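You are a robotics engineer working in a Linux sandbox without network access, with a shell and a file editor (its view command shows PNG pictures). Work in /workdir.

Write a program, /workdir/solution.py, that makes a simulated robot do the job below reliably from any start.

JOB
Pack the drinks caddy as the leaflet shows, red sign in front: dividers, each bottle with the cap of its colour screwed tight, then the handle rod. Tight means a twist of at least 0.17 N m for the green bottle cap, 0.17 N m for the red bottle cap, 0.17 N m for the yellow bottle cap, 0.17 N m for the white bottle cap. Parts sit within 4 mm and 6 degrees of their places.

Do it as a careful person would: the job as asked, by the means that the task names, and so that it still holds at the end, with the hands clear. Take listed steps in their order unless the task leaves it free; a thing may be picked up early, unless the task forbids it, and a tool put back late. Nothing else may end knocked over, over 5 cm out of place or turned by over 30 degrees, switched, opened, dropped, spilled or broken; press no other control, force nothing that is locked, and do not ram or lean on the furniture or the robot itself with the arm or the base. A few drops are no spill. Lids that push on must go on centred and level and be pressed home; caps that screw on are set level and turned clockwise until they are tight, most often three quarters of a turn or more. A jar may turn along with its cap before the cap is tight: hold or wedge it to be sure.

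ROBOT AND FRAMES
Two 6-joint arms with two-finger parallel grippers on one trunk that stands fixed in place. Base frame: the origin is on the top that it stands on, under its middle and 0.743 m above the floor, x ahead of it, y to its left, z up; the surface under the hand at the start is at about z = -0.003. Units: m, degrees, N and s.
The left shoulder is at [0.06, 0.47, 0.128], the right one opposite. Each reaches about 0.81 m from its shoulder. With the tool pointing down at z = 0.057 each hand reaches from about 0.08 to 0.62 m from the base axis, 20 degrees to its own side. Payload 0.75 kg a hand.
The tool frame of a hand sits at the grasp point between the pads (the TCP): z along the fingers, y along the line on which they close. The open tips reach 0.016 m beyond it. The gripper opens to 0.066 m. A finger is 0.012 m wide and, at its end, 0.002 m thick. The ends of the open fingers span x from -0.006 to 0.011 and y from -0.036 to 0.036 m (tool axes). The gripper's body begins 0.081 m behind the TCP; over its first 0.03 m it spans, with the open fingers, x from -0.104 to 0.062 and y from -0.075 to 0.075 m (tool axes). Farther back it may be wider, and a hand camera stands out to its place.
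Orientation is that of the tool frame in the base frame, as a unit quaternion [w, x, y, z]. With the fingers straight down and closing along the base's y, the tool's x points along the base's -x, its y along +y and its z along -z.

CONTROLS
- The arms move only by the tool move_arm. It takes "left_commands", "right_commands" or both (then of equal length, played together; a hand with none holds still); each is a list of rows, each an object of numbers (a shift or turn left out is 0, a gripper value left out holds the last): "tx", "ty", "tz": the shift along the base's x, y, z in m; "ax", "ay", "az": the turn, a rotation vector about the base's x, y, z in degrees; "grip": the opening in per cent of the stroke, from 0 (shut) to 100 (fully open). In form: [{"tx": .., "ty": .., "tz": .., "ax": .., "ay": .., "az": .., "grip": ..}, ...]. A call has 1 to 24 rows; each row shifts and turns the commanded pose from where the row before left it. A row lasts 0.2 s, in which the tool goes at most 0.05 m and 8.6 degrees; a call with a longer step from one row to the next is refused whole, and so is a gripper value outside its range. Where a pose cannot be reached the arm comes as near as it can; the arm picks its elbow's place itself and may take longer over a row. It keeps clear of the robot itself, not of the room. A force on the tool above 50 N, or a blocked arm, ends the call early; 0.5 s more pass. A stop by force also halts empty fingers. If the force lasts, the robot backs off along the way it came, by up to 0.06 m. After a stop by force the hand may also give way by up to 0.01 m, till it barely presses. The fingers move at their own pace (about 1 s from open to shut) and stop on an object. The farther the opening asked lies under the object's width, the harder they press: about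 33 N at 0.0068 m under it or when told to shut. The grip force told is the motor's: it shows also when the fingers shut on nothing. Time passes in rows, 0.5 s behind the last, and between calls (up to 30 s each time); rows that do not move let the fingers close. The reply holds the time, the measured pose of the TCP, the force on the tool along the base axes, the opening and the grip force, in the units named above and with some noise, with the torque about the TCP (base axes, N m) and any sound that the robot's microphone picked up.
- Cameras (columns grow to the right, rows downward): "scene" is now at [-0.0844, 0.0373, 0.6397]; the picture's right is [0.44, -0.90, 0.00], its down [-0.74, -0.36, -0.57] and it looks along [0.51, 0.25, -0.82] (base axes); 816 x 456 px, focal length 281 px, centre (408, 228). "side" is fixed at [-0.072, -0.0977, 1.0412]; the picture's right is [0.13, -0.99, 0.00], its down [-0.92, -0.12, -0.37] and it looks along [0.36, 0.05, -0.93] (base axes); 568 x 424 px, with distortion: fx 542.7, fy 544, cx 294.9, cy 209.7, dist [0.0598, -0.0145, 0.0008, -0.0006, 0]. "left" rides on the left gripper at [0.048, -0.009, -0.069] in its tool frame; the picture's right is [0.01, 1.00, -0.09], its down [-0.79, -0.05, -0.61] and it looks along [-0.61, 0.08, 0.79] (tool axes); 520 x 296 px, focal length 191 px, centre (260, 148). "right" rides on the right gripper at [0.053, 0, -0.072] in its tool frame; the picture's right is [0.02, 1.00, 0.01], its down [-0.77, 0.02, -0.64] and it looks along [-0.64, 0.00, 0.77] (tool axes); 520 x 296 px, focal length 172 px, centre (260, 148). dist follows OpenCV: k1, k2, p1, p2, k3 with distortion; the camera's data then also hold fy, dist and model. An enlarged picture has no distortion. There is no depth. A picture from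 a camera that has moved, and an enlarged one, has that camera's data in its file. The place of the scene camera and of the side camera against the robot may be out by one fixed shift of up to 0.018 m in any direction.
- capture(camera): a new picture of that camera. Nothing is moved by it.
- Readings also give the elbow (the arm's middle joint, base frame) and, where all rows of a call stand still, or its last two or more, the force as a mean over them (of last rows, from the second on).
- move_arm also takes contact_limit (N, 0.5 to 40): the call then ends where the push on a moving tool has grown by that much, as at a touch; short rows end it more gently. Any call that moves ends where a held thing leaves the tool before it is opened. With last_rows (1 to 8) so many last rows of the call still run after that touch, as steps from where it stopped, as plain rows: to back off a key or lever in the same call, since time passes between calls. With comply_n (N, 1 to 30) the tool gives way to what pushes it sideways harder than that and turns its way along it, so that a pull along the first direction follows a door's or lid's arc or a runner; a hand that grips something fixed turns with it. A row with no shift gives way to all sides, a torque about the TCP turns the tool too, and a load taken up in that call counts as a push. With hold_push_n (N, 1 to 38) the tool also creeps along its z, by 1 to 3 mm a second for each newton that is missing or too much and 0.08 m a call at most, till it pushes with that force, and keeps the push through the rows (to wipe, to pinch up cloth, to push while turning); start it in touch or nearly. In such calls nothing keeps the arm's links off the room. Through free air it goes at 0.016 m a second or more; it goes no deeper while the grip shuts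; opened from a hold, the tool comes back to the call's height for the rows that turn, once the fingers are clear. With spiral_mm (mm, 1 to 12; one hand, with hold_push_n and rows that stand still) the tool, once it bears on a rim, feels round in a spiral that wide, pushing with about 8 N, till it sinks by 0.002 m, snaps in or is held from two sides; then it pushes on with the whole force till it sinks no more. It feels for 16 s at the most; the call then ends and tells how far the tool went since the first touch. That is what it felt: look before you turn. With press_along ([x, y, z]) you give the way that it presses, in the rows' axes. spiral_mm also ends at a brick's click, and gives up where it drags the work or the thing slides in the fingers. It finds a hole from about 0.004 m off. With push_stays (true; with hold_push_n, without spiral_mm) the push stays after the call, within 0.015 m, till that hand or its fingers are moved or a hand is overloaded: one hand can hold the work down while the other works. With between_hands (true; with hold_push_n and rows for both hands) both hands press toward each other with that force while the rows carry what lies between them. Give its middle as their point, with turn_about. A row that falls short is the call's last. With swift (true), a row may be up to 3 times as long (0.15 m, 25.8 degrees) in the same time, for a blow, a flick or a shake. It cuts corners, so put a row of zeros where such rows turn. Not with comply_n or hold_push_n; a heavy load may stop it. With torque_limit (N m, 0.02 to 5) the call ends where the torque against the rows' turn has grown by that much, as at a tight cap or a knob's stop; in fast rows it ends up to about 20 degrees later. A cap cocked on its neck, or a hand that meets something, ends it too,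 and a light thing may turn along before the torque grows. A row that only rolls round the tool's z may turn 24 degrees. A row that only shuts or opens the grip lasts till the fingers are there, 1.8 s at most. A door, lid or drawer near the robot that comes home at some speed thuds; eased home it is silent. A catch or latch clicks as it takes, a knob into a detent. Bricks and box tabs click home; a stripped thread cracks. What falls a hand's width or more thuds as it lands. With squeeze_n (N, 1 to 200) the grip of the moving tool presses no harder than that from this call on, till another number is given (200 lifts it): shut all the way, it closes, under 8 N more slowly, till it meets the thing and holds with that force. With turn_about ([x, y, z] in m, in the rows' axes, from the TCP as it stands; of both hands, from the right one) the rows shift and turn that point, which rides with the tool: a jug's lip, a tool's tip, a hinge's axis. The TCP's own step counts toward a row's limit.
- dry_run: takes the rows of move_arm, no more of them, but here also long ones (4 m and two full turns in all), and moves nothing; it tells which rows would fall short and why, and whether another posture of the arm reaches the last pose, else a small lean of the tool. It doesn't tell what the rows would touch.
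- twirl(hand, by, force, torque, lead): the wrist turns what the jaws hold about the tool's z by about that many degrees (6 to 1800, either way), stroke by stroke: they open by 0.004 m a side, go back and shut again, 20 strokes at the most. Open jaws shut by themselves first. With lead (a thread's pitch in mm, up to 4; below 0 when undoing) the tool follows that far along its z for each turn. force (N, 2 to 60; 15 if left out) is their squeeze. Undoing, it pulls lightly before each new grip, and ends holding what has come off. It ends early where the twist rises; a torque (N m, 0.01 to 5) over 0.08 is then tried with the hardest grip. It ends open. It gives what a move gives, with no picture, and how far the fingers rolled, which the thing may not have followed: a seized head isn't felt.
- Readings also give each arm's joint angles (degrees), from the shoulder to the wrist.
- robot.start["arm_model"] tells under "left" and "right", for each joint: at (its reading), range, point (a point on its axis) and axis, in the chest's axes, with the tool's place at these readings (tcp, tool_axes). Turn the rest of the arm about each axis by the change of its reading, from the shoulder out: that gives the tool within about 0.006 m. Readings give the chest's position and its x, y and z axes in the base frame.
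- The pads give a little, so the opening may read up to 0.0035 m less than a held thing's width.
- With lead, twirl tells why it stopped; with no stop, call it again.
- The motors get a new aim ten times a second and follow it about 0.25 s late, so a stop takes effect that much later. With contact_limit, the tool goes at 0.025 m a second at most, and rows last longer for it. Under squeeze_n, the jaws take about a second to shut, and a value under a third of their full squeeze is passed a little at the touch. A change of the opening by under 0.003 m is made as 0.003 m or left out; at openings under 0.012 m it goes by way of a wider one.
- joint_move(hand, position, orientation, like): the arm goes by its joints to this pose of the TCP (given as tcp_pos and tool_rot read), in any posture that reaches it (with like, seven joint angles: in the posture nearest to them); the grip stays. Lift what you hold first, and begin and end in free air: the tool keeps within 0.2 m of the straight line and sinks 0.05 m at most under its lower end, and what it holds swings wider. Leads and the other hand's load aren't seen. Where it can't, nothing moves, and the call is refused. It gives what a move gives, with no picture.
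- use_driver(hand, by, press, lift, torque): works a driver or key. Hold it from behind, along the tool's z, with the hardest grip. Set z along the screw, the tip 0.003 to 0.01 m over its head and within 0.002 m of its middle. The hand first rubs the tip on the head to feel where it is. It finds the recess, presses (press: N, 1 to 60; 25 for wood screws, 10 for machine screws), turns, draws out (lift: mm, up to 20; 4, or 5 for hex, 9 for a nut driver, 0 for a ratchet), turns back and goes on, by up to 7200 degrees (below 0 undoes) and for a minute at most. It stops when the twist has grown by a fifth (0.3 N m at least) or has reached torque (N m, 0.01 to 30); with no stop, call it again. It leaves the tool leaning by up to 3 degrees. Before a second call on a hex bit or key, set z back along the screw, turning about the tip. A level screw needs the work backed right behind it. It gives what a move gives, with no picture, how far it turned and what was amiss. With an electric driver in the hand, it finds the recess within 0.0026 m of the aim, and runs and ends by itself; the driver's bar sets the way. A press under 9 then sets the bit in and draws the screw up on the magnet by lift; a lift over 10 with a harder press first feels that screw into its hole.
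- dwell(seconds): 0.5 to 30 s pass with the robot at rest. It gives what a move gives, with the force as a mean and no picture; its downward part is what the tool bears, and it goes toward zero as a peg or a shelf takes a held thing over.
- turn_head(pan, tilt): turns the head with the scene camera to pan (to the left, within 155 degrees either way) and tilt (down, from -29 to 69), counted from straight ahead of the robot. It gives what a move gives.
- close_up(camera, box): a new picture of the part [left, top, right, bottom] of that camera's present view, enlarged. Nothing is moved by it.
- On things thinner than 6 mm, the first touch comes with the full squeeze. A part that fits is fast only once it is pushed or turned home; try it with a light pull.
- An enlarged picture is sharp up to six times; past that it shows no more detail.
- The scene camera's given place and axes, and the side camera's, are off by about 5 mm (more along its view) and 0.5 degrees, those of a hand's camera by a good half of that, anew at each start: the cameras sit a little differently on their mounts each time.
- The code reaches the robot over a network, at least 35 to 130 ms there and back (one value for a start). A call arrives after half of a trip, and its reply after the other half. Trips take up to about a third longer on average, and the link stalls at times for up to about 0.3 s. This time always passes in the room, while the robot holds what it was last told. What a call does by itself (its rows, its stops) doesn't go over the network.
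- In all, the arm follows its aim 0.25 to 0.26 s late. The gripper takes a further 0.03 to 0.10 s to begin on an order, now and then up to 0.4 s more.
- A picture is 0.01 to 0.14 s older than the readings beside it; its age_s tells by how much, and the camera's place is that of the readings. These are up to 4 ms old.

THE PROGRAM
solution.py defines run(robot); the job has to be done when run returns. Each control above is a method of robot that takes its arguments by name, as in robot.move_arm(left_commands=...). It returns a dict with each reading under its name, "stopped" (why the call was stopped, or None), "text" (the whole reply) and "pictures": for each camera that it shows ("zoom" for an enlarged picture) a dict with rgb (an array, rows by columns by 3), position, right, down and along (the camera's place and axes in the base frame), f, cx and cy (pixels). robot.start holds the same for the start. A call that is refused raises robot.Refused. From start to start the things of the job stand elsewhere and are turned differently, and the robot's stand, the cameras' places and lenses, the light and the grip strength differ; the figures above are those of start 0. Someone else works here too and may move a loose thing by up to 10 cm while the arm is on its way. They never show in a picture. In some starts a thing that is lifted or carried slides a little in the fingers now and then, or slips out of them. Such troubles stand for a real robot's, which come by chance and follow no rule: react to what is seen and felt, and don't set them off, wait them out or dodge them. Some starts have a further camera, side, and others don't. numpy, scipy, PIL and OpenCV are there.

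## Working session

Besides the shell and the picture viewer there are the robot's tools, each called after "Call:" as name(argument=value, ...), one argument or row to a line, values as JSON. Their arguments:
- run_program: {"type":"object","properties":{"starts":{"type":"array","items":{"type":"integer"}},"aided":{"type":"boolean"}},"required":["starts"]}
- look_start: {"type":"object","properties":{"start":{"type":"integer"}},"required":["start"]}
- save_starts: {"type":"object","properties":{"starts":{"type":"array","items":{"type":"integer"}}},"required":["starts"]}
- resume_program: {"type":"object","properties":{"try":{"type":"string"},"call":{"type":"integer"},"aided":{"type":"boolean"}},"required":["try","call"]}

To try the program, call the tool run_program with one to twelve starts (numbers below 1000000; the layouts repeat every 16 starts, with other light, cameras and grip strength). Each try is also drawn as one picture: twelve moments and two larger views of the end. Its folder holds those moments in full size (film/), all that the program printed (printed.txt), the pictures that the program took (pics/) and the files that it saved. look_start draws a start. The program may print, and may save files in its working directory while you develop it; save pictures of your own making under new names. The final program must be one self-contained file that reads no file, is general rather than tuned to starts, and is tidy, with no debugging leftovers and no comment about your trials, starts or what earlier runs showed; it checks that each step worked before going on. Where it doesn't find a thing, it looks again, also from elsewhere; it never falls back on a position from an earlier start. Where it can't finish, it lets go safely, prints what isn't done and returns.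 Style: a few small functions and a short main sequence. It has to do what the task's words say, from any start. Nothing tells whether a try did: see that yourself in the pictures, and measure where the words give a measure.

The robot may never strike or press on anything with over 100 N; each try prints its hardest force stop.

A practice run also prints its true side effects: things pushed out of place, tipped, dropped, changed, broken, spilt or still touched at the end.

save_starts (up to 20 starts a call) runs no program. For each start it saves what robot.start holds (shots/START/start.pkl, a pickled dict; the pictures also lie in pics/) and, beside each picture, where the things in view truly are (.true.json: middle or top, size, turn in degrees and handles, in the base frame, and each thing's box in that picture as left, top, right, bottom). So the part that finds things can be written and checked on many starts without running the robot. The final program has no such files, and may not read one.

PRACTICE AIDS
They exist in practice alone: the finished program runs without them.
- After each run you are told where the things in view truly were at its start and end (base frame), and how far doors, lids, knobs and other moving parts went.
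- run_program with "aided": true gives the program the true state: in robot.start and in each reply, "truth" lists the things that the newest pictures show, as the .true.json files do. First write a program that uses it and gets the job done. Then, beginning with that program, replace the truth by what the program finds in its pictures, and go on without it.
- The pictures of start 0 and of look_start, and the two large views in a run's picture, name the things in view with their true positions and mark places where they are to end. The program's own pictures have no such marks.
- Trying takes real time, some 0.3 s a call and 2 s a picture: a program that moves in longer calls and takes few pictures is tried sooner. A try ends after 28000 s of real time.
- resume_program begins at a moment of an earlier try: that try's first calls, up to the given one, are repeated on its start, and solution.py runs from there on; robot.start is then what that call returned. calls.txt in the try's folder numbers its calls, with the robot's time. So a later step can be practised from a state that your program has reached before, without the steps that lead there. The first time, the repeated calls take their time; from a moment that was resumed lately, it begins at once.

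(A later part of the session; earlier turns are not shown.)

Call:
run_program(
  starts=[1],
  aided=true,
)

```text
start 1: the program ran to its end; ended at 4 s after 11 calls; force stops 0; side effects: none; picture: runs/002_start1/film.png
truly, at the start (base frame, m): drinks caddy middle [0.206, -0.065, 0.099], turned -76.0 degrees; long pale divider middle [0.256, 0.25, 0.041], turned -47.0 degrees; short dark divider middle [0.27, 0.174, 0.041], turned -178.0 degrees; cane juice bottle middle [0.45, -0.132, 0.066], turned -124.0 degrees; rose drink bottle middle [0.432, -0.022, 0.066], turned 8.0 degrees; turmeric drink bottle middle [0.366, -0.117, 0.066], turned 117.0 degrees; coconut milk bottle middle [0.364, -0.042, 0.066], turned -84.0 degrees; handle rod middle [0.263, 0.323, 0.025], turned -178.0 degrees; green bottle cap middle [0.308, 0.107, 0.015], turned 113.0 degrees; red bottle cap middle [0.252, 0.109, 0.015], turned -36.0 degrees; yellow bottle cap middle [0.192, 0.106, 0.015], turned 157.0 degrees; white bottle cap middle [0.374, 0.1, 0.015], turned -162.0 degrees; bottle tray middle [0.406, -0.09, 0.002], turned -82.0 degrees; divider board middle [0.268, 0.211, 0.009], turned 2.0 degrees; packed snack box middle [0.616, 0.211, 0.23], turned -96.0 degrees; packed snack box middle [0.627, 0.208, 0.17], turned -98.0 degrees
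truly, at the end (base frame, m): drinks caddy middle [0.206, -0.065, 0.099], turned -76.0 degrees; long pale divider middle [0.256, 0.25, 0.041], turned -47.0 degrees; short dark divider middle [0.27, 0.174, 0.041], turned -178.0 degrees; cane juice bottle middle [0.45, -0.132, 0.066], turned -124.0 degrees; rose drink bottle middle [0.432, -0.022, 0.066], turned 8.0 degrees; turmeric drink bottle middle [0.366, -0.117, 0.066], turned 117.0 degrees; coconut milk bottle middle [0.364, -0.042, 0.066], turned -84.0 degrees; handle rod middle [0.263, 0.323, 0.025], turned -178.0 degrees; green bottle cap middle [0.308, 0.107, 0.015], turned 113.0 degrees; red bottle cap middle [0.252, 0.109, 0.015], turned -36.0 degrees; yellow bottle cap middle [0.192, 0.106, 0.015], turned 157.0 degrees; white bottle cap middle [0.374, 0.1, 0.015], turned -162.0 degrees; packed snack box middle [0.616, 0.211, 0.23], turned -96.0 degrees; packed snack box middle [0.617, 0.423, 0.17], turned -86.0 degrees; divider board middle [0.268, 0.211, 0.009], turned 2.0 degrees; packed snack box middle [0.627, 0.208, 0.17], turned -98.0 degrees
cx': 408.0, 'cy': 228.0, 'age_s': 0.021, 'rgb': (456, 816, 3)}
taken
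drinks caddy zoom {'position': array([-0.0704, -0.0157,  0.6477]), 'right': array([-0.1729, -0.9849,  0.    ]), 'down': array([-0.7537,  0.1323, -0.6438]), 'along': array([ 0.6341, -0.1113, -0.7652]), 'f': 983.3, 'cx': 408.0, 'cy': 2.7, 'age_s': 0.045, 'rgb': (456, 816, 3)}
2.71 times; it has an f, cx and cy of its own
bottle tray zoom {'position': array([-0.0704, -0.0157,  0.6477]), 'right': array([-0.1729, -0.9849,  0.    ]), 'down': array([-0.7537,  0.1323, -0.6438]), 'along': array([ 0.6341, -0.1113, -0.7652]), 'f': 1311.1, 'cx': 426.1, 'cy': 152.0, 'age_s': 0.035, 'rgb': (456, 816, 3)}
3.62 times; it has an f, cx and cy of its own
long pale divider zoom {'position': array([-0.0704, -0.0157,  0.6477]), 'right': array([-0.1729, -0.9849,  0.    ]), 'down': array([-0.7537,  0.1323, -0.6438]), 'along': array([ 0.6341, -0.1113, -0.7652]), 'f': 1045.5, 'cx': 927.5, 'cy': -63.5, 'age_s': 0.038, 'rgb': (456, 816, 3)}
2.89 times; it has an f, cx and cy of its own
handle rod zoom {'position': array([-0.0704, -0.0157,  0.6477]), 'right': array([-0.1729, -0.9849,  0.    ]), 'down': array([-0.7537,  0.1323, -0.6438]), 'along': array([ 0.6341, -0.1113, -0.7652]), 'f': 1058.9, 'cx': 1045.2, 'cy': -87.7, 'age_s': 0.029, 'rgb': (456, 816, 3)}
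2.92 times; it has an f, cx and cy of its own
green bottle cap zoom {'position': array([-0.0704, -0.0157,  0.6477]), 'right': array([-0.1729, -0.9849,  0.    ]), 'down': array([-0.7537,  0.1323, -0.6438]), 'along': array([ 0.6341, -0.1113, -0.7652]), 'f': 1163.3, 'cx': 714.7, 'cy': 3.2, 'age_s': 0.042, 'rgb': (456, 816, 3)}
3.21 times; it has an f, cx and cy of its own
leaf zoom {'position': array([-0.0704, -0.0157,  0.6477]), 'right': array([-0.1729, -0.9849,  0.    ]), 'down': array([-0.7537,  0.1323, -0.6438]), 'along': array([ 0.6341, -0.1113, -0.7652]), 'f': 790.4, 'cx': 343.6, 'cy': 423.3, 'age_s': 0.033, 'rgb': (456, 816, 3)}
leaf zoom {'position': array([-0.0704, -0.0157,  0.6477]), 'right': array([-0.1729, -0.9849,  0.    ]), 'down': array([-0.7537,  0.1323, -0.6438]), 'along': array([ 0.6341, -0.1113, -0.7652]), 'f': 1619.6, 'cx': 501.9, 'cy': 603.5, 'age_s': 0.046, 'rgb': (456, 816, 3)}
leaf zoom {'position': array([-0.0704, -0.0157,  0.6477]), 'right': array([-0.1729, -0.9849,  0.    ]), 'down': array([-0.7537,  0.1323, -0.6438]), 'along': array([ 0.6341, -0.1113, -0.7652]), 'f': 1651.9, 'cx': 127.6, 'cy': 652.1, 'age_s': 0.027, 'rgb': (456, 816, 3)}
```

Call:
look_start(
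  start=6,
)

```text
time_s: 0.0
left_tcp_pos: [0.3167, 0.1558, 0.2416]
left_tool_rot: [-0.005, 0.003, 1.0, 0.006]
left_ft_force: [-0.5, 0.3, 1.0]
left_moment: [-0.03, -0.02, 0.01]
left_grip_width: 0.0661
left_grasp_force: 0.0
left_joint angles: [50.8, 9.9, 0.0, 74.8, 0.0, 96.3, 50.4]
left_elbow: [0.1299, 0.3852, 0.4129]
right_tcp_pos: [0.2707, -0.0977, 0.2865]
right_tool_rot: [-0.004, -0.003, 1.0, -0.007]
right_ft_force: [-0.2, 0.5, -0.5]
right_moment: [-0.02, -0.01, 0.0]
right_grip_width: 0.0661
right_grasp_force: 0.2
right_joint angles: [60.4, 17.0, 0.0, 55.8, 0.1, 108.1, 60.1]
right_elbow: [0.1311, -0.3441, 0.3979]
chest position: [0.0001, 0.0001, 0.128]
chest axes: [[1.0, -0.0004, 0.0], [0.0004, 1.0, 0.0], [0.0, 0.0, 1.0]]
head pan, tilt: [25.9, 61.5]
pictures: runs/003_start6/pics/000_scene.png, runs/003_start6/pics/000_right.png, runs/003_start6/pics/000_left.png, runs/003_start6/pics/000_side.png
```

```bash
cd /workdir; ls -R runs/002_start1; cat runs/002_start1/calls.txt; cut -c1-600 runs/002_start1/printed.txt | head -70
```

```text
runs/002_start1:
calls.txt
film
film.png
pics
printed.txt
solution.py

runs/002_start1/film:
00_0s.png
01_0s.png
02_0s.png
03_3s.png
04_3s.png
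05_3s.png
06_3s.png
07_3s.png
08_3s.png
09_4s.png
10_4s.png
11_4s.png

runs/002_start1/pics:
000_left.json
000_left.png
000_right.json
000_right.png
000_scene.json
000_scene.png
000_side.json
000_side.png
003_scene.json
003_scene.png
004_zoom.json
004_zoom.png
005_zoom.json
005_zoom.png
006_zoom.json
006_zoom.png
007_zoom.json
007_zoom.png
008_zoom.json
008_zoom.png
009_zoom.json
009_zoom.png
010_zoom.json
010_zoom.png
011_zoom.json
011_zoom.png
1 2.0 s move_arm
2 3.2 s turn_head
3 3.3 s capture
4 3.4 s close_up
5 3.5 s close_up
6 3.5 s close_up
7 3.6 s close_up
8 3.7 s close_up
9 3.8 s close_up
10 3.9 s close_up
11 3.9 s close_up
dict_keys(['stopped', 'text', 'time_s', 'left_tcp_pos', 'left_tool_rot', 'left_ft_force', 'left_moment', 'left_grip_width', 'left_grasp_force', 'left_joint angles', 'left_elbow', 'right_tcp_pos', 'right_tool_rot', 'right_ft_force', 'right_moment', 'right_grip_width', 'right_grasp_force', 'right_joint angles', 'right_elbow', 'chest position', 'chest axes', 'head pan, tilt', 'truth', 'pictures', 'arm_model'])
['Refused', 'start']
[{'name': 'drinks caddy', 'centre': [0.206, -0.065, 0.099], 'size': [0.149, 0.123, 0.208], 'yaw': -76.0, 'tilt': 0, 'foot_top_z': [-0.005, 0.203]}, {'name': 'long pale divider', 'centre': [0.256, 0.25, 0.041], 'size': [0.128, 0.005, 0.071], 'yaw': -47.0, 'tilt': 0, 'foot_top_z': [0.006, 0.076]}, {'name': 'short dark divider', 'centre': [0.27, 0.174, 0.041], 'size': [0.106, 0.005, 0.071], 'yaw': -178.0, 'tilt': 0, 'foot_top_z': [0.006, 0.076]}, {'name': 'cane juice bottle', 'centre': [0.45, -0.132, 0.066], 'size': [0.053, 0.043, 0.132], 'yaw': -124.0, 'tilt': 0, 'foot_top_z': [0.0, 0.133]}, {'n
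time_s: 2.0
left_tcp_pos: [0.3111, 0.3482, 0.3507]
left_tool_rot: [-0.006, 0.003, 1.0, 0.002]
left_ft_force: [4.3, -2.0, 4.2]
left_moment: [-0.11, -0.15, -0.01]
left_grip_width: 0.066
left_grasp_force: 0.1
left_joint angles: [25.8, -10.3, 0.0, 77.3, 0.2, 113.7, 25.5]
left_elbow: [0.065, 0.4681, 0.434]
right_tcp_pos: [0.3117, -0.4435, 0.3498]
right_tool_rot: [-0.011, 0.0, 1.0, 0.001]
right_ft_force: [0.3, -0.3, -2.8]
right_moment: [0.08, -0.17, 0.01]
right_grip_width: 0.066
right_grasp_force: 0.1
right_joint angles: [5.8, -14.8, 0.0, 82.0, 0.3, 114.0, 5.8]
right_elbow: [0.0409, -0.4721, 0.4328]
left joints allow a turn about the tool's z of: [200.0, -150.0]
right joints allow a turn about the tool's z of: [170.0, -180.0]
chest position: [-0.0001, -0.0002, 0.1281]
chest axes: [[1.0, 0.0, 0.0], [0.0, 1.0, 0.0], [0.0, 0.0, 1.0]]
head pan, tilt: [5.5, 51.5]
dict_keys(['stopped', 'text', 'time_s', 'left_tcp_pos', 'left_tool_rot', 'left_ft_force', 'left_moment', 'left_grip_width', 'left_grasp_force', 'left_joint angles', 'left_elbow', 'right_tcp_pos', 'right_tool_rot', 'right_ft_force', 'right_moment', 'right_grip_width', 'right_grasp_force', 'right_joint angles', 'right_elbow', "left joints allow a turn about the tool's z of", "right joints allow a turn about the tool's z of", 'chest position', 'chest axes', 'head pan, tilt', 'truth', 'pictures'])
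time_s: 3.2
left_tcp_pos: [0.3109, 0.3483, 0.3507]
left_tool_rot: [-0.006, 0.003, 1.0, 0.002]
left_ft_force: [4.1, -2.1, 3.1]
left_moment: [-0.16, -0.18, 0.02]
left_grip_width: 0.066
left_grasp_force: 0.1
left_joint angles: [25.8, -10.3, 0.0, 77.3, 0.2, 113.7, 25.5]
left_elbow: [0.065, 0.4681, 0.434]
right_tcp_pos: [0.3115, -0.4436, 0.3502]
right_tool_rot: [-0.011, -0.001, 1.0, 0.001]
right_ft_force: [1.4, 0.1, -3.0]
right_moment: [0.03, -0.21, 0.01]
right_grip_width: 0.066
right_grasp_force: 0.1
right_joint angles: [5.8, -14.8, 0.0, 82.0, 0.3, 114.1, 5.7]
right_elbow: [0.0409, -0.4721, 0.4328]
chest position: [-0.0001, -0.0002, 0.1281]
chest axes: [[1.0, 0.0, 0.0], [0.0, 1.0, 0.0], [0.0, 0.0, 1.0]]
head pan, tilt: [-9.9, 49.9]
cap scene {'position': array([-0.0704, -0.0157,  0.6477]), 'right': array([-0.1728, -0.9849,  0.    ]), 'down': array([-0.7537,  0.1323, -0.6438]), 'along': array([ 0.6341, -0.1113, -0.7652]), 'f': 362.3, 'cx': 408.0, 'cy': 228.0, 'age_s': 0.021, 'rgb': (456, 816, 3)}
taken
drinks caddy zoom {'position': array([-0.0704, -0.0157,  0.6477]), 'right': array([-0.1729, -0.9849,  0.    ]), 'down': array([-0.7537,  0.1323, -0.6438]), 'along': array([ 0.6341, -0.1113, -0.7652]), 'f': 983.3, 'cx': 408.0, 'cy': 2.7, 'age_s': 0.045, 'rgb': (456, 816, 3)}
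2.71 times; it has an f, cx and cy of its own
bottle tray zoom {'position': array([-0.0704, -0.0157,  0.6477]), 'right': array([-0.1729, -0.9849,  0.    ]), 'down': array([-0.7537,  0.1323, -0.6438]), 'along': array([ 0.6341, -0.1113, -0.7652]), 'f': 1311.1, 'cx': 426.1, 'cy': 152.0, 'age_s': 0.035, 'rgb': (456, 816, 3)}
3.62 times; it has an f, cx and cy of its own
long pale divider zoom {'position': array([-0.0704, -0.0157,  0.6477]), 'right': array([-0.1729, -0.9849,  0.    ]), 'down': array([-0.7537,  0.1323, -0.6438]), 'along': array([ 0.6341, -0.1113, -0.7652]), 'f': 1045.5, 'cx': 927.5, 'cy': -63.5, 'age_s': 0.038, 'rgb': (456, 816, 3)}
2.89 times; it has an f, cx and cy of its own
handle rod zoom {'position': array([-0.0704, -0.0157,  0.6477]), 'right': array([-0.1729, -0.9849,  0.    ]), 'down': array([-0.7537,  0.1323, -0.6438]), 'along': array([ 0.6341, -0.1113, -0.7652]), 'f': 1058.9, 'cx': 1045.2, 'cy': -87.7, 'age_s': 0.029, 'rgb': (456, 816, 3)}
2.92 times; it has an f, cx and cy of its own
green bottle cap zoom {'position': array([-0.0704, -0.0157,  0.6477]), 'right': array([-0.1729, -0.9849,  0.    ]), 'down': array([-0.7537,  0.1323, -0.6438]), 'along': array([ 0.6341, -0.1113, -0.7652]), 'f': 1163.3, 'cx': 714.7, 'cy': 3.2, 'age_s': 0.042, 'rgb': (456, 816, 3)}
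3.21 times; it has an f, cx and cy of its own
leaf zoom {'position': array([-0.0704, -0.0157,  0.6477]), 'right': array([-0.1729, -0.9849,  0.    ]), 'down': array([-0.7537,  0.1323, -0.6438]), 'along': array([ 0.6341, -0.1113, -0.7652]), 'f': 790.4, 'cx': 343.6, 'cy': 423.3, 'age_s': 0.033, 'rgb': (456, 816, 3)}
leaf zoom {'position': array([-0.0704, -0.0157,  0.6477]), 'right': array([-0.1729, -0.9849,  0.    ]), 'down': array([-0.7537,  0.1323, -0.6438]), 'along': array([ 0.6341, -0.1113, -0.7652]), 'f': 1619.6, 'cx': 501.9, 'cy': 603.5, 'age_s': 0.046, 'rgb': (456, 816, 3)}
leaf zoom {'position': array([-0.0704, -0.0157,  0.6477]), 'right': array([-0.1729, -0.9849,  0.    ]), 'down': array([-0.7537,  0.1323, -0.6438]), 'along': array([ 0.6341, -0.1113, -0.7652]), 'f': 1651.9, 'cx': 127.6, 'cy': 652.1, 'age_s': 0.027, 'rgb': (456, 816, 3)}
```

View /workdir/runs/002_start1/film.png

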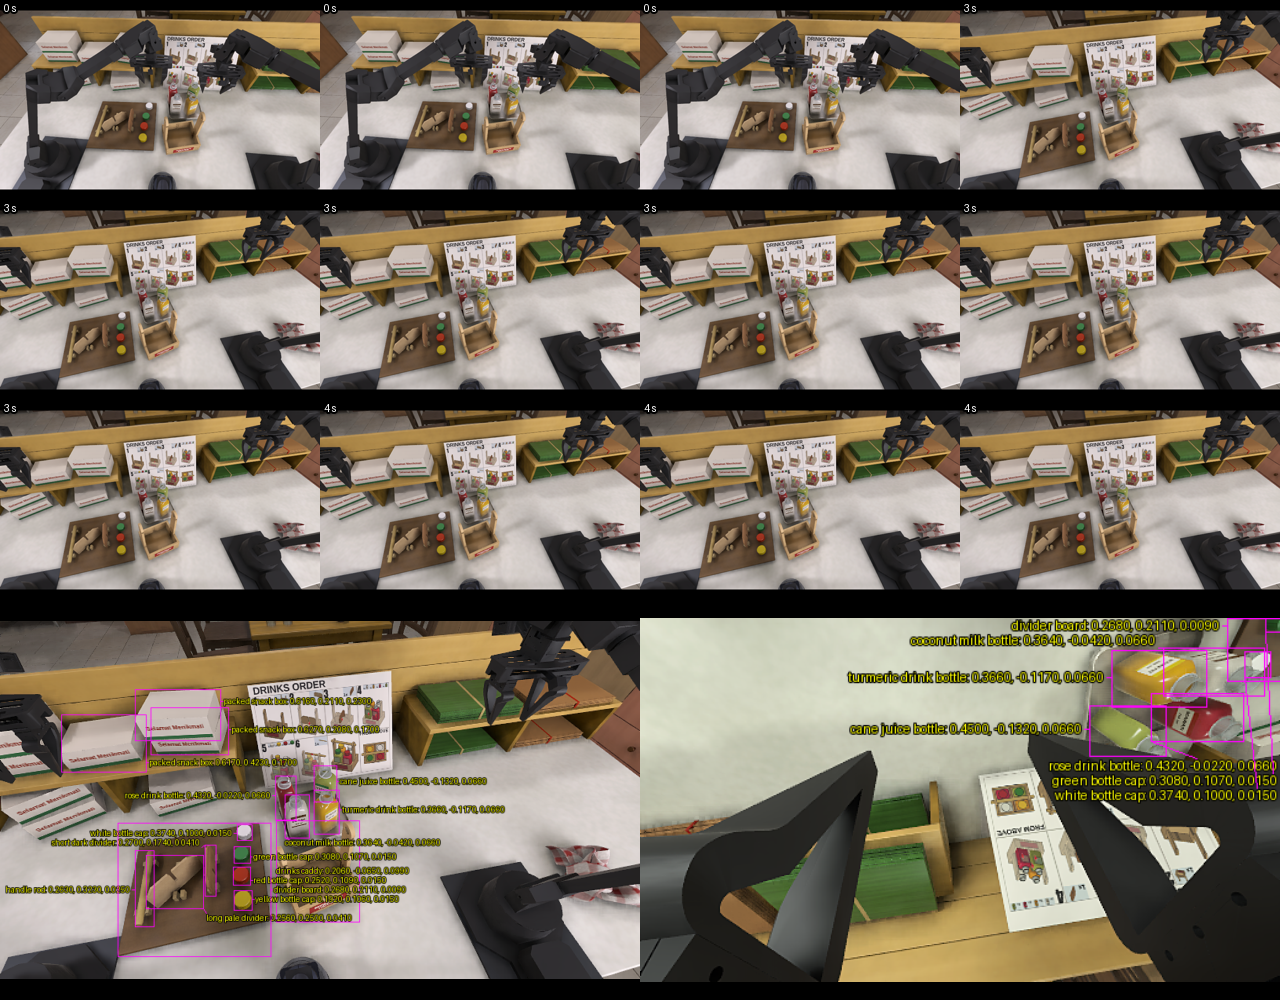

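```bash
cd /workdir; python3 - <<'E'
import cv2,numpy as np
g=[cv2.imread(f'runs/002_start1/pics/{i:03d}_zoom.png') for i in range(4,12)]
cv2.imwrite('w/a.png',np.vstack([np.hstack(g[0:2]),np.hstack(g[2:4])]))
cv2.imwrite('w/b.png',np.vstack([np.hstack(g[4:6]),np.hstack(g[6:8])]))
E
```

```text
(no output)
```

View /workdir/w/a.png

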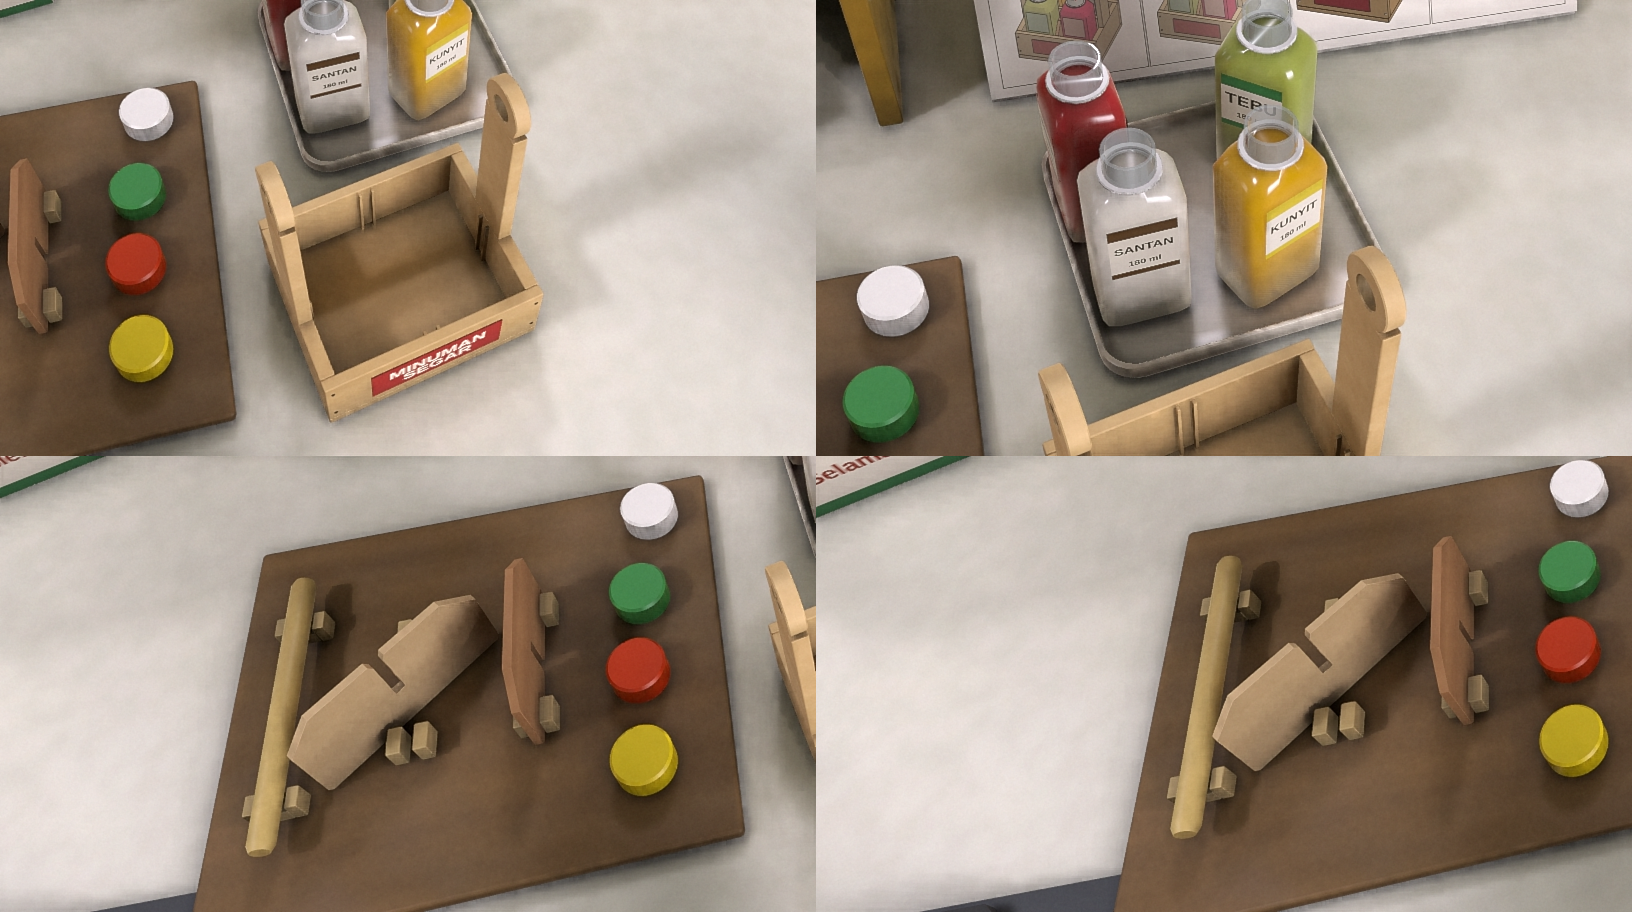

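View /workdir/w/b.png

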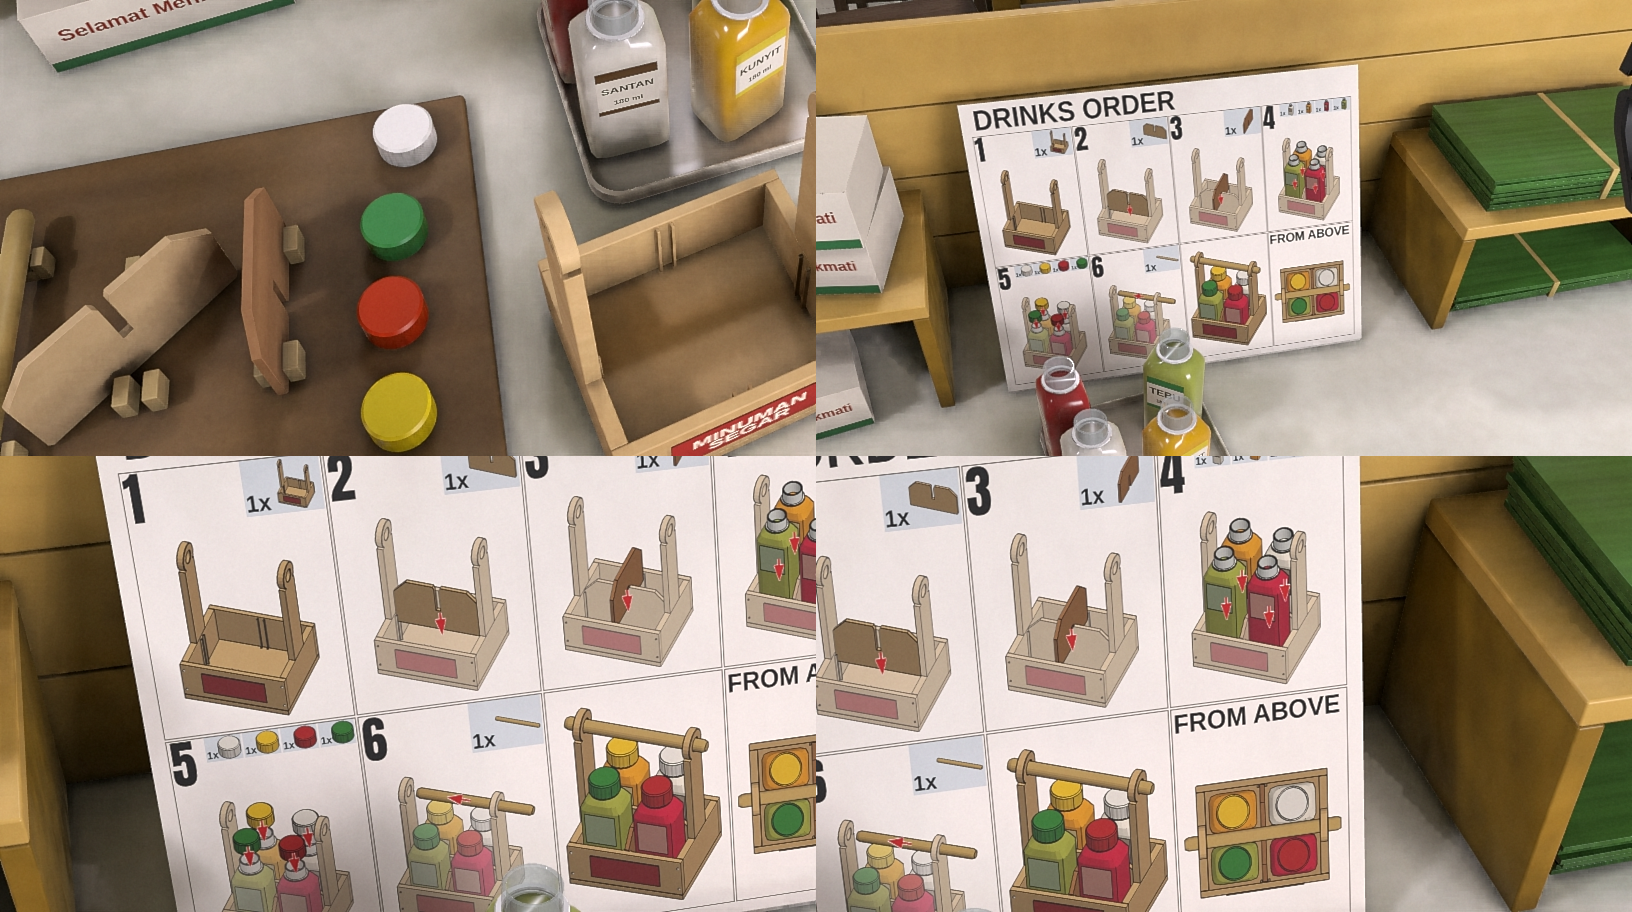

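```bash
cd /workdir; mkdir -p dev; cat > dev/base.py <<'E'
import numpy as np, pickle, cv2
from scipy.spatial.transform import Rotation as Rot
np.set_printoptions(precision=4, suppress=True, linewidth=170)
def qrot(q): return Rot.from_quat([q[1],q[2],q[3],q[0]]).as_matrix()
def rv(v): return Rot.from_rotvec(v,degrees=True).as_matrix()
def torv(R): return Rot.from_matrix(R).as_rotvec(degrees=True)
DOWN=np.diag([-1.,1,-1])
class Bot:
    def __init__(s,robot):
        s.r=robot; s.last=robot.start; s.log=[]
        s.cmd={h:s.pose(h) for h in ('left','right')}
    def pose(s,h): return np.array(s.last[h+'_tcp_pos']),qrot(s.last[h+'_tool_rot'])
    def call(s,name,**k):
        r=getattr(s.r,name)(**k)
        if 'left_tcp_pos' in r: s.last=r
        s.log.append((name,k,{a:b for a,b in r.items() if a!='pictures'}))
        return r
    def go(s,h,p=None,R=None,grip=None,step=0.04,turn=8,hold=0,**k):
        p0,R0=s.cmd[h]
        p=p0 if p is None else np.array(p,float); R=R0 if R is None else R
        d=p-p0; a=torv(R@R0.T)
        n=int(max(1,np.ceil(np.linalg.norm(d)/step),np.ceil(np.linalg.norm(a)/turn)))
        row=dict(zip(('tx','ty','tz','ax','ay','az'),map(float,np.r_[d,a]/n)))
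        if grip is not None: row['grip']=grip
        rows=[row]*n+[{'tx':0.}]*hold
        for i in range(0,len(rows),24):
            r=s.call('move_arm',**{h+'_commands':rows[i:i+24]},**k)
            if r['stopped']: print('STOP',r['stopped']); break
        s.cmd[h]=(p,R)
        return r
    def err(s,h):
        p,R=s.pose(h); return (p-s.cmd[h][0])*1000,torv(R@s.cmd[h][1].T)
    def zoom(s,cam,P,h):
        p=s.call('capture',camera=cam)['pictures'][cam]
        return s.zoomp(cam,p,P,h)
    def zoomp(s,cam,p,P,h):
        d=np.array(P)-p['position']; z=d@p['along']
        u=p['cx']+p['f']*(d@p['right'])/z; v=p['cy']+p['f']*(d@p['down'])/z
        q=p['f']*h/z; H,W=p['rgb'].shape[:2]
        return s.call('close_up',camera=cam,box=[int(max(0,u-q)),int(max(0,v-q)),int(min(W,u+q)),int(min(H,v+q))])
    def save(s): pickle.dump(s.log,open('log.pkl','wb'))
def truth(r): return {t['name']:t for t in r['truth']}
E
cat > dev/e1.py <<'E'
def run(robot):
    b=Bot(robot); T=truth(robot.start)
    b.go('left',[0.25,0.3,0.25],DOWN)
    b.go('right',[0.2,-0.22,0.25],DOWN)
    h='right'
    print('arrive',*b.err(h))
    for i in range(2):
        b.go(h); print('zero',*b.err(h))
    for ax in range(3):
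        for sgn in (1,-1):
            out=[]
            for i in range(7):
                p=b.cmd[h][0].copy(); p[ax]+=sgn*0.0015
                r=b.go(h,p); out.append(b.err(h)[0][ax])
            print(ax,sgn,np.array(out),*b.err(h),r[h+'_ft_force'])
    print(r['text'])
    print(b.call('dry_run',right_commands=[{'tx':0.3,'ty':0.3}])['text'])
    # pictures of the right gripper
    b.go(h,[0.2,-0.22,0.15],DOWN)
    b.go('left',[0.2,0.12,0.28],rv([-55,0,0])@rv([0,0,90])@DOWN)
    b.zoom('left',[0.2,-0.22,0.22],0.13)
    b.go(h,grip=0); b.go(h)
    b.go(h,R=rv([0,0,90])@DOWN)
    b.zoom('left',[0.2,-0.22,0.22],0.13)
    b.go(h,grip=100); b.go(h)
    b.zoom('left',[0.2,-0.22,0.22],0.13)
    b.save()
E
cat dev/base.py dev/e1.py > solution.py
```

```text
(no output)
```

Call:
run_program(
  starts=[1],
  aided=true,
)

```text
start 1: the program ran to its end; ended at 51 s after 60 calls; force stops 0; side effects: none; picture: runs/004_start1/film.png
truly, at the start (base frame, m): drinks caddy middle [0.206, -0.065, 0.099], turned -76.0 degrees; long pale divider middle [0.256, 0.25, 0.041], turned -47.0 degrees; short dark divider middle [0.27, 0.174, 0.041], turned -178.0 degrees; cane juice bottle middle [0.45, -0.132, 0.066], turned -124.0 degrees; rose drink bottle middle [0.432, -0.022, 0.066], turned 8.0 degrees; turmeric drink bottle middle [0.366, -0.117, 0.066], turned 117.0 degrees; coconut milk bottle middle [0.364, -0.042, 0.066], turned -84.0 degrees; handle rod middle [0.263, 0.323, 0.025], turned -178.0 degrees; green bottle cap middle [0.308, 0.107, 0.015], turned 113.0 degrees; red bottle cap middle [0.252, 0.109, 0.015], turned -36.0 degrees; yellow bottle cap middle [0.192, 0.106, 0.015], turned 157.0 degrees; white bottle cap middle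 [0.374, 0.1, 0.015], turned -162.0 degrees; bottle tray middle [0.406, -0.09, 0.002], turned -82.0 degrees; divider board middle [0.268, 0.211, 0.009], turned 2.0 degrees; packed snack box middle [0.616, 0.211, 0.23], turned -96.0 degrees; packed snack box middle [0.627, 0.208, 0.17], turned -98.0 degrees
truly, at the end (base frame, m): drinks caddy middle [0.206, -0.065, 0.099], turned -76.0 degrees; long pale divider middle [0.256, 0.25, 0.041], turned -47.0 degrees; short dark divider middle [0.27, 0.174, 0.041], turned -178.0 degrees; cane juice bottle middle [0.45, -0.132, 0.066], turned -124.0 degrees; rose drink bottle middle [0.432, -0.022, 0.066], turned 8.0 degrees; turmeric drink bottle middle [0.366, -0.117, 0.066], turned 117.0 degrees; coconut milk bottle middle [0.364, -0.042, 0.066], turned -84.0 degrees; handle rod middle [0.263, 0.323, 0.025], turned -178.0 degrees; green bottle cap middle [0.308, 0.107, 0.015], turned 113.0 degrees; red bottle cap middle [0.252, 0.109, 0.015], turned -36.0 degrees; yellow bottle cap middle [0.192, 0.106, 0.015], turned 157.0 degrees; white bottle cap middle [0.374, 0.1, 0.015], turned -162.0 degrees; bottle tray middle [0.406, -0.09, 0.002], turned -82.0 degrees; divider board middle [0.268, 0.211, 0.009], turned 2.0 degrees; packed snack box middle [0.616, 0.211, 0.23], turned -96.0 degrees; leaflet middle [0.633, -0.168, 0.125], turned -89.0 degrees
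arrive [2.7 1.4 2.6] [-0.2292  0.      0.    ]
zero [2.1 0.5 2. ] [-0.3438  0.     -0.1146]
zero [2.1 0.5 2. ] [-0.3438  0.     -0.1146]
0 1 [ 0.6 -0.9 -0.8 -2.1 -2.2 -1.6 -2.2] [-2.2 -2.5  1.5] [-0.2292 -0.1146 -0.1146] [-2.3, -3.6, -1.0]
0 -1 [-0.7 -0.  -0.   0.6  0.3  0.5  0.8] [0.8 0.9 0.5] [-0.3438  0.     -0.1146] [3.3, 5.0, 3.2]
1 1 [-0.4 -1.9 -3.  -3.3 -3.7 -3.6 -3.2] [-1.4 -3.2  1.4] [-0.2292 -0.1146 -0.1146] [-2.3, -4.3, -1.3]
1 -1 [-1.7 -0.2  1.3  1.8  2.2  2.6  1.8] [-0.7  1.8  0.4] [-0.3438  0.      0.    ] [3.0, 4.7, 2.9]
2 1 [-1.1 -2.7 -3.4 -3.1 -2.3 -1.6 -1.6] [-0.8  1.1 -1.6] [-0.3438  0.     -0.1146] [-1.1, -0.8, -2.8]
2 -1 [0.1 1.6 2.4 1.9 1.2 1.6 0.8] [-0.4  1.5  0.8] [-0.2292  0.     -0.1146] [2.3, 6.3, 2.7]
time_s: 37.6
left_tcp_pos: [0.2488, 0.2991, 0.2544]
left_tool_rot: [0.001, 0.0, 1.0, -0.003]
left_ft_force: [3.4, -4.1, 2.1]
left_moment: [-0.07, -0.19, 0.05]
left_grip_width: 0.066
left_grasp_force: 0.0
left_joint angles: [42.1, -19.7, 0.0, 105.2, 0.1, 94.3, 42.0]
left_elbow: [0.0261, 0.4999, 0.4308]
right_tcp_pos: [0.1996, -0.2185, 0.2508]
right_tool_rot: [0.0, 0.001, 1.0, -0.002]
right_ft_force: [2.3, 6.3, 2.7]
right_moment: [-0.14, 0.15, 0.02]
right_grip_width: 0.066
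right_grasp_force: 0.0
right_joint angles: [61.1, -13.3, 0.0, 100.0, -0.1, 93.6, 61.1]
right_elbow: [0.0551, -0.48, 0.434]
right joints allow a turn about the tool's z of: [110.0, -230.0]
chest position: [-0.0001, -0.0002, 0.1281]
chest axes: [[1.0, 0.0, 0.0], [0.0, 1.0, 0.0], [0.0, 0.0, 1.0]]
head pan, tilt: [5.5, 51.5]
right hand would fall short: row 1 (row 1: the arm is stretched; short by 0.194 m and 0.0 degrees; no clear posture reaches the last pose from here)
```

```bash
cd /workdir; ls runs/004_start1 runs/004_start1/pics; cat > dev/mont.py <<'E'
import sys,cv2,numpy as np
def mont(files,cols,out='w/m.png',scale=1.0):
    g=[cv2.imread(f) if isinstance(f,str) else f for f in files]
    if scale!=1: g=[cv2.resize(a,None,fx=scale,fy=scale,interpolation=cv2.INTER_AREA if scale<1 else cv2.INTER_CUBIC) for a in g]
    H=max(a.shape[0] for a in g); W=max(a.shape[1] for a in g)
    rows=(len(g)+cols-1)//cols
    im=np.zeros((rows*H,cols*W,3),np.uint8)
    for i,a in enumerate(g): im[i//cols*H:i//cols*H+a.shape[0],i%cols*W:i%cols*W+a.shape[1]]=a
    cv2.imwrite('/workdir/'+out,im)
if __name__=='__main__': mont(sys.argv[3:],int(sys.argv[1]),scale=float(sys.argv[2]))
E
python3 dev/mont.py 3 1 $(ls runs/004_start1/pics/0[5-6]*.png)
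```

```text
runs/004_start1:
calls.txt
film
film.png
log.pkl
pics
printed.txt
solution.py

runs/004_start1/pics:
000_left.json
000_left.png
000_right.json
000_right.png
000_scene.json
000_scene.png
000_side.json
000_side.png
057_left.json
057_left.png
058_zoom.json
058_zoom.png
063_left.json
063_left.png
064_zoom.json
064_zoom.png
068_left.json
068_left.png
069_zoom.json
069_zoom.png
```

View /workdir/w/m.png

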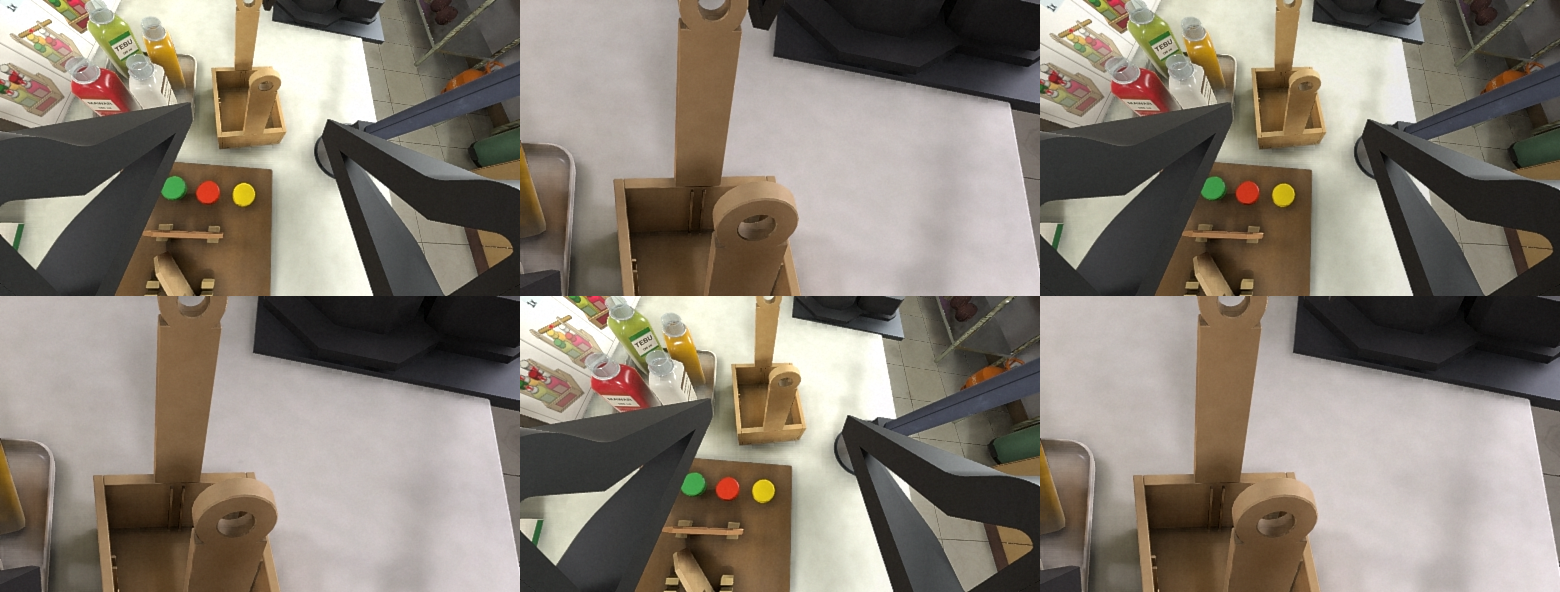

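```bash
cd /workdir; cat >> dev/base.py <<'E'
def unit(v): v=np.array(v,float); return v/np.linalg.norm(v)
def mount(robot,h):
    p=robot.start['pictures'][h]; R=qrot(robot.start[h+'_tool_rot'])
    return R.T@(p['position']-robot.start[h+'_tcp_pos']),R.T@np.c_[p['right'],p['down'],p['along']]
def aim(b,h,eye,target,up=(0,0,1),lift=0):
    t,M=mount(b.r,h); z=unit(np.array(target)-eye); x=unit(np.cross(up,z)); y=np.cross(z,x)
    R=np.c_[x,y,z]@rv([lift,0,0])@M.T
    return np.array(eye)-R@t,R
E
cat > dev/e1.py <<'E'
def run(robot):
    b=Bot(robot); T=truth(robot.start)
    b.go('left',[0.25,0.3,0.27],DOWN)
    h='right'
    b.go(h,[0.25,-0.25,0.25],DOWN)
    b.go(h,[0.25,-0.3,0.22],DOWN)
    P=[0.25,-0.3,0.30]
    b.go('left',*aim(b,'left',[0.25,0.15,0.31],P,lift=-12))
    b.zoom('left',P,0.13)
    b.go(h,grip=0); b.go(h)
    b.go(h,R=rv([0,0,90])@DOWN)
    b.zoom('left',P,0.13)
    b.go(h,grip=100); b.go(h)
    b.zoom('left',P,0.13)
    b.go(h,grip=55); b.go(h)
    b.go(h,R=rv([0,0,-90])@DOWN,turn=8)
    b.zoom('left',P,0.13)
    b.go(h,R=rv([0,0,0])@DOWN,turn=8)
    # from below
    b.go(h,[0.25,-0.25,0.31],rv([90,0,0])@rv([0,0,90])@DOWN)
    b.zoom('left',[0.25,-0.3,0.31],0.13)
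    b.go(h,grip=0); b.go(h)
    b.zoom('left',[0.25,-0.3,0.31],0.13)
    b.go(h,[0.25,-0.4,0.3],DOWN)
    # caddy
    c=np.array(T['drinks caddy']['centre']); c[2]=0
    R=rv([0,0,T['drinks caddy']['yaw']])
    for eye,tg,up in (([-0.2,0,0.3],[0,0,0.1],(0,0,1)),([-0.03,0.0,0.36],[0,0,0.0],R@[1,0,0]),([-0.25,0.05,0.2],[0,0,0.12],(0,0,1))):
        b.go('left',*aim(b,'left',c+R@eye,c+R@tg,up=up,lift=-15))
        p=b.call('capture',camera='left')['pictures']['left']
        b.zoomp('left',p,c+[0,0,0.1 if eye[0]<-0.1 else 0.03],0.11 if eye[0]<-0.1 else 0.075)
        b.zoomp('left',p,c+R@[-0.07,0,0.19],0.03)
    b.save()
E
cat dev/base.py dev/e1.py > solution.py
```

```text
(no output)
```

Call:
run_program(
  starts=[1],
  aided=true,
)

```text
start 1: the program ran to its end; ended at 43 s after 41 calls; force stops 0; side effects: none; picture: runs/005_start1/film.png
truly, at the start (base frame, m): drinks caddy middle [0.206, -0.065, 0.099], turned -76.0 degrees; long pale divider middle [0.256, 0.25, 0.041], turned -47.0 degrees; short dark divider middle [0.27, 0.174, 0.041], turned -178.0 degrees; cane juice bottle middle [0.45, -0.132, 0.066], turned -124.0 degrees; rose drink bottle middle [0.432, -0.022, 0.066], turned 8.0 degrees; turmeric drink bottle middle [0.366, -0.117, 0.066], turned 117.0 degrees; coconut milk bottle middle [0.364, -0.042, 0.066], turned -84.0 degrees; handle rod middle [0.263, 0.323, 0.025], turned -178.0 degrees; green bottle cap middle [0.308, 0.107, 0.015], turned 113.0 degrees; red bottle cap middle [0.252, 0.109, 0.015], turned -36.0 degrees; yellow bottle cap middle [0.192, 0.106, 0.015], turned 157.0 degrees; white bottle cap middle [0.374, 0.1, 0.015], turned -162.0 degrees; bottle tray middle [0.406, -0.09, 0.002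], turned -82.0 degrees; divider board middle [0.268, 0.211, 0.009], turned 2.0 degrees; packed snack box middle [0.616, 0.211, 0.23], turned -96.0 degrees; packed snack box middle [0.627, 0.208, 0.17], turned -98.0 degrees
truly, at the end (base frame, m): drinks caddy middle [0.206, -0.065, 0.099], turned -76.0 degrees; long pale divider middle [0.256, 0.25, 0.041], turned -47.0 degrees; short dark divider middle [0.27, 0.174, 0.041], turned -178.0 degrees; cane juice bottle middle [0.45, -0.132, 0.066], turned -124.0 degrees; rose drink bottle middle [0.432, -0.022, 0.066], turned 8.0 degrees; turmeric drink bottle middle [0.366, -0.117, 0.066], turned 117.0 degrees; coconut milk bottle middle [0.364, -0.042, 0.066], turned -84.0 degrees; handle rod middle [0.263, 0.323, 0.025], turned -178.0 degrees; green bottle cap middle [0.308, 0.107, 0.015], turned 113.0 degrees; red bottle cap middle [0.252, 0.109, 0.015], turned -36.0 degrees; yellow bottle cap middle [0.192, 0.106, 0.015], turned 157.0 degrees; white bottle cap middle [0.374, 0.1, 0.015], turned -162.0 degrees; divider board middle [0.268, 0.211, 0.009], turned 2.0 degrees; bottle tray middle [0.406, -0.09, 0.002], turned -82.0 degrees; packed snack box middle [0.563, 0.273, 0.024], turned -78.0 degrees; packed snack box middle [0.616, 0.211, 0.23], turned -96.0 degrees
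```

```bash
cd /workdir; ls runs/005_start1/pics | grep png | tr '\n' ' '; python3 dev/mont.py 3 1 $(ls runs/005_start1/pics/*zoom.png)
```

```text
000_left.png 000_right.png 000_scene.png 000_side.png 006_left.png 007_zoom.png 012_left.png 013_zoom.png 016_left.png 017_zoom.png 022_left.png 023_zoom.png 027_left.png 028_zoom.png 031_left.png 032_zoom.png 036_left.png 037_zoom.png 038_zoom.png 040_left.png 041_zoom.png 042_zoom.png 045_left.png 046_zoom.png 047_zoom.png 
```

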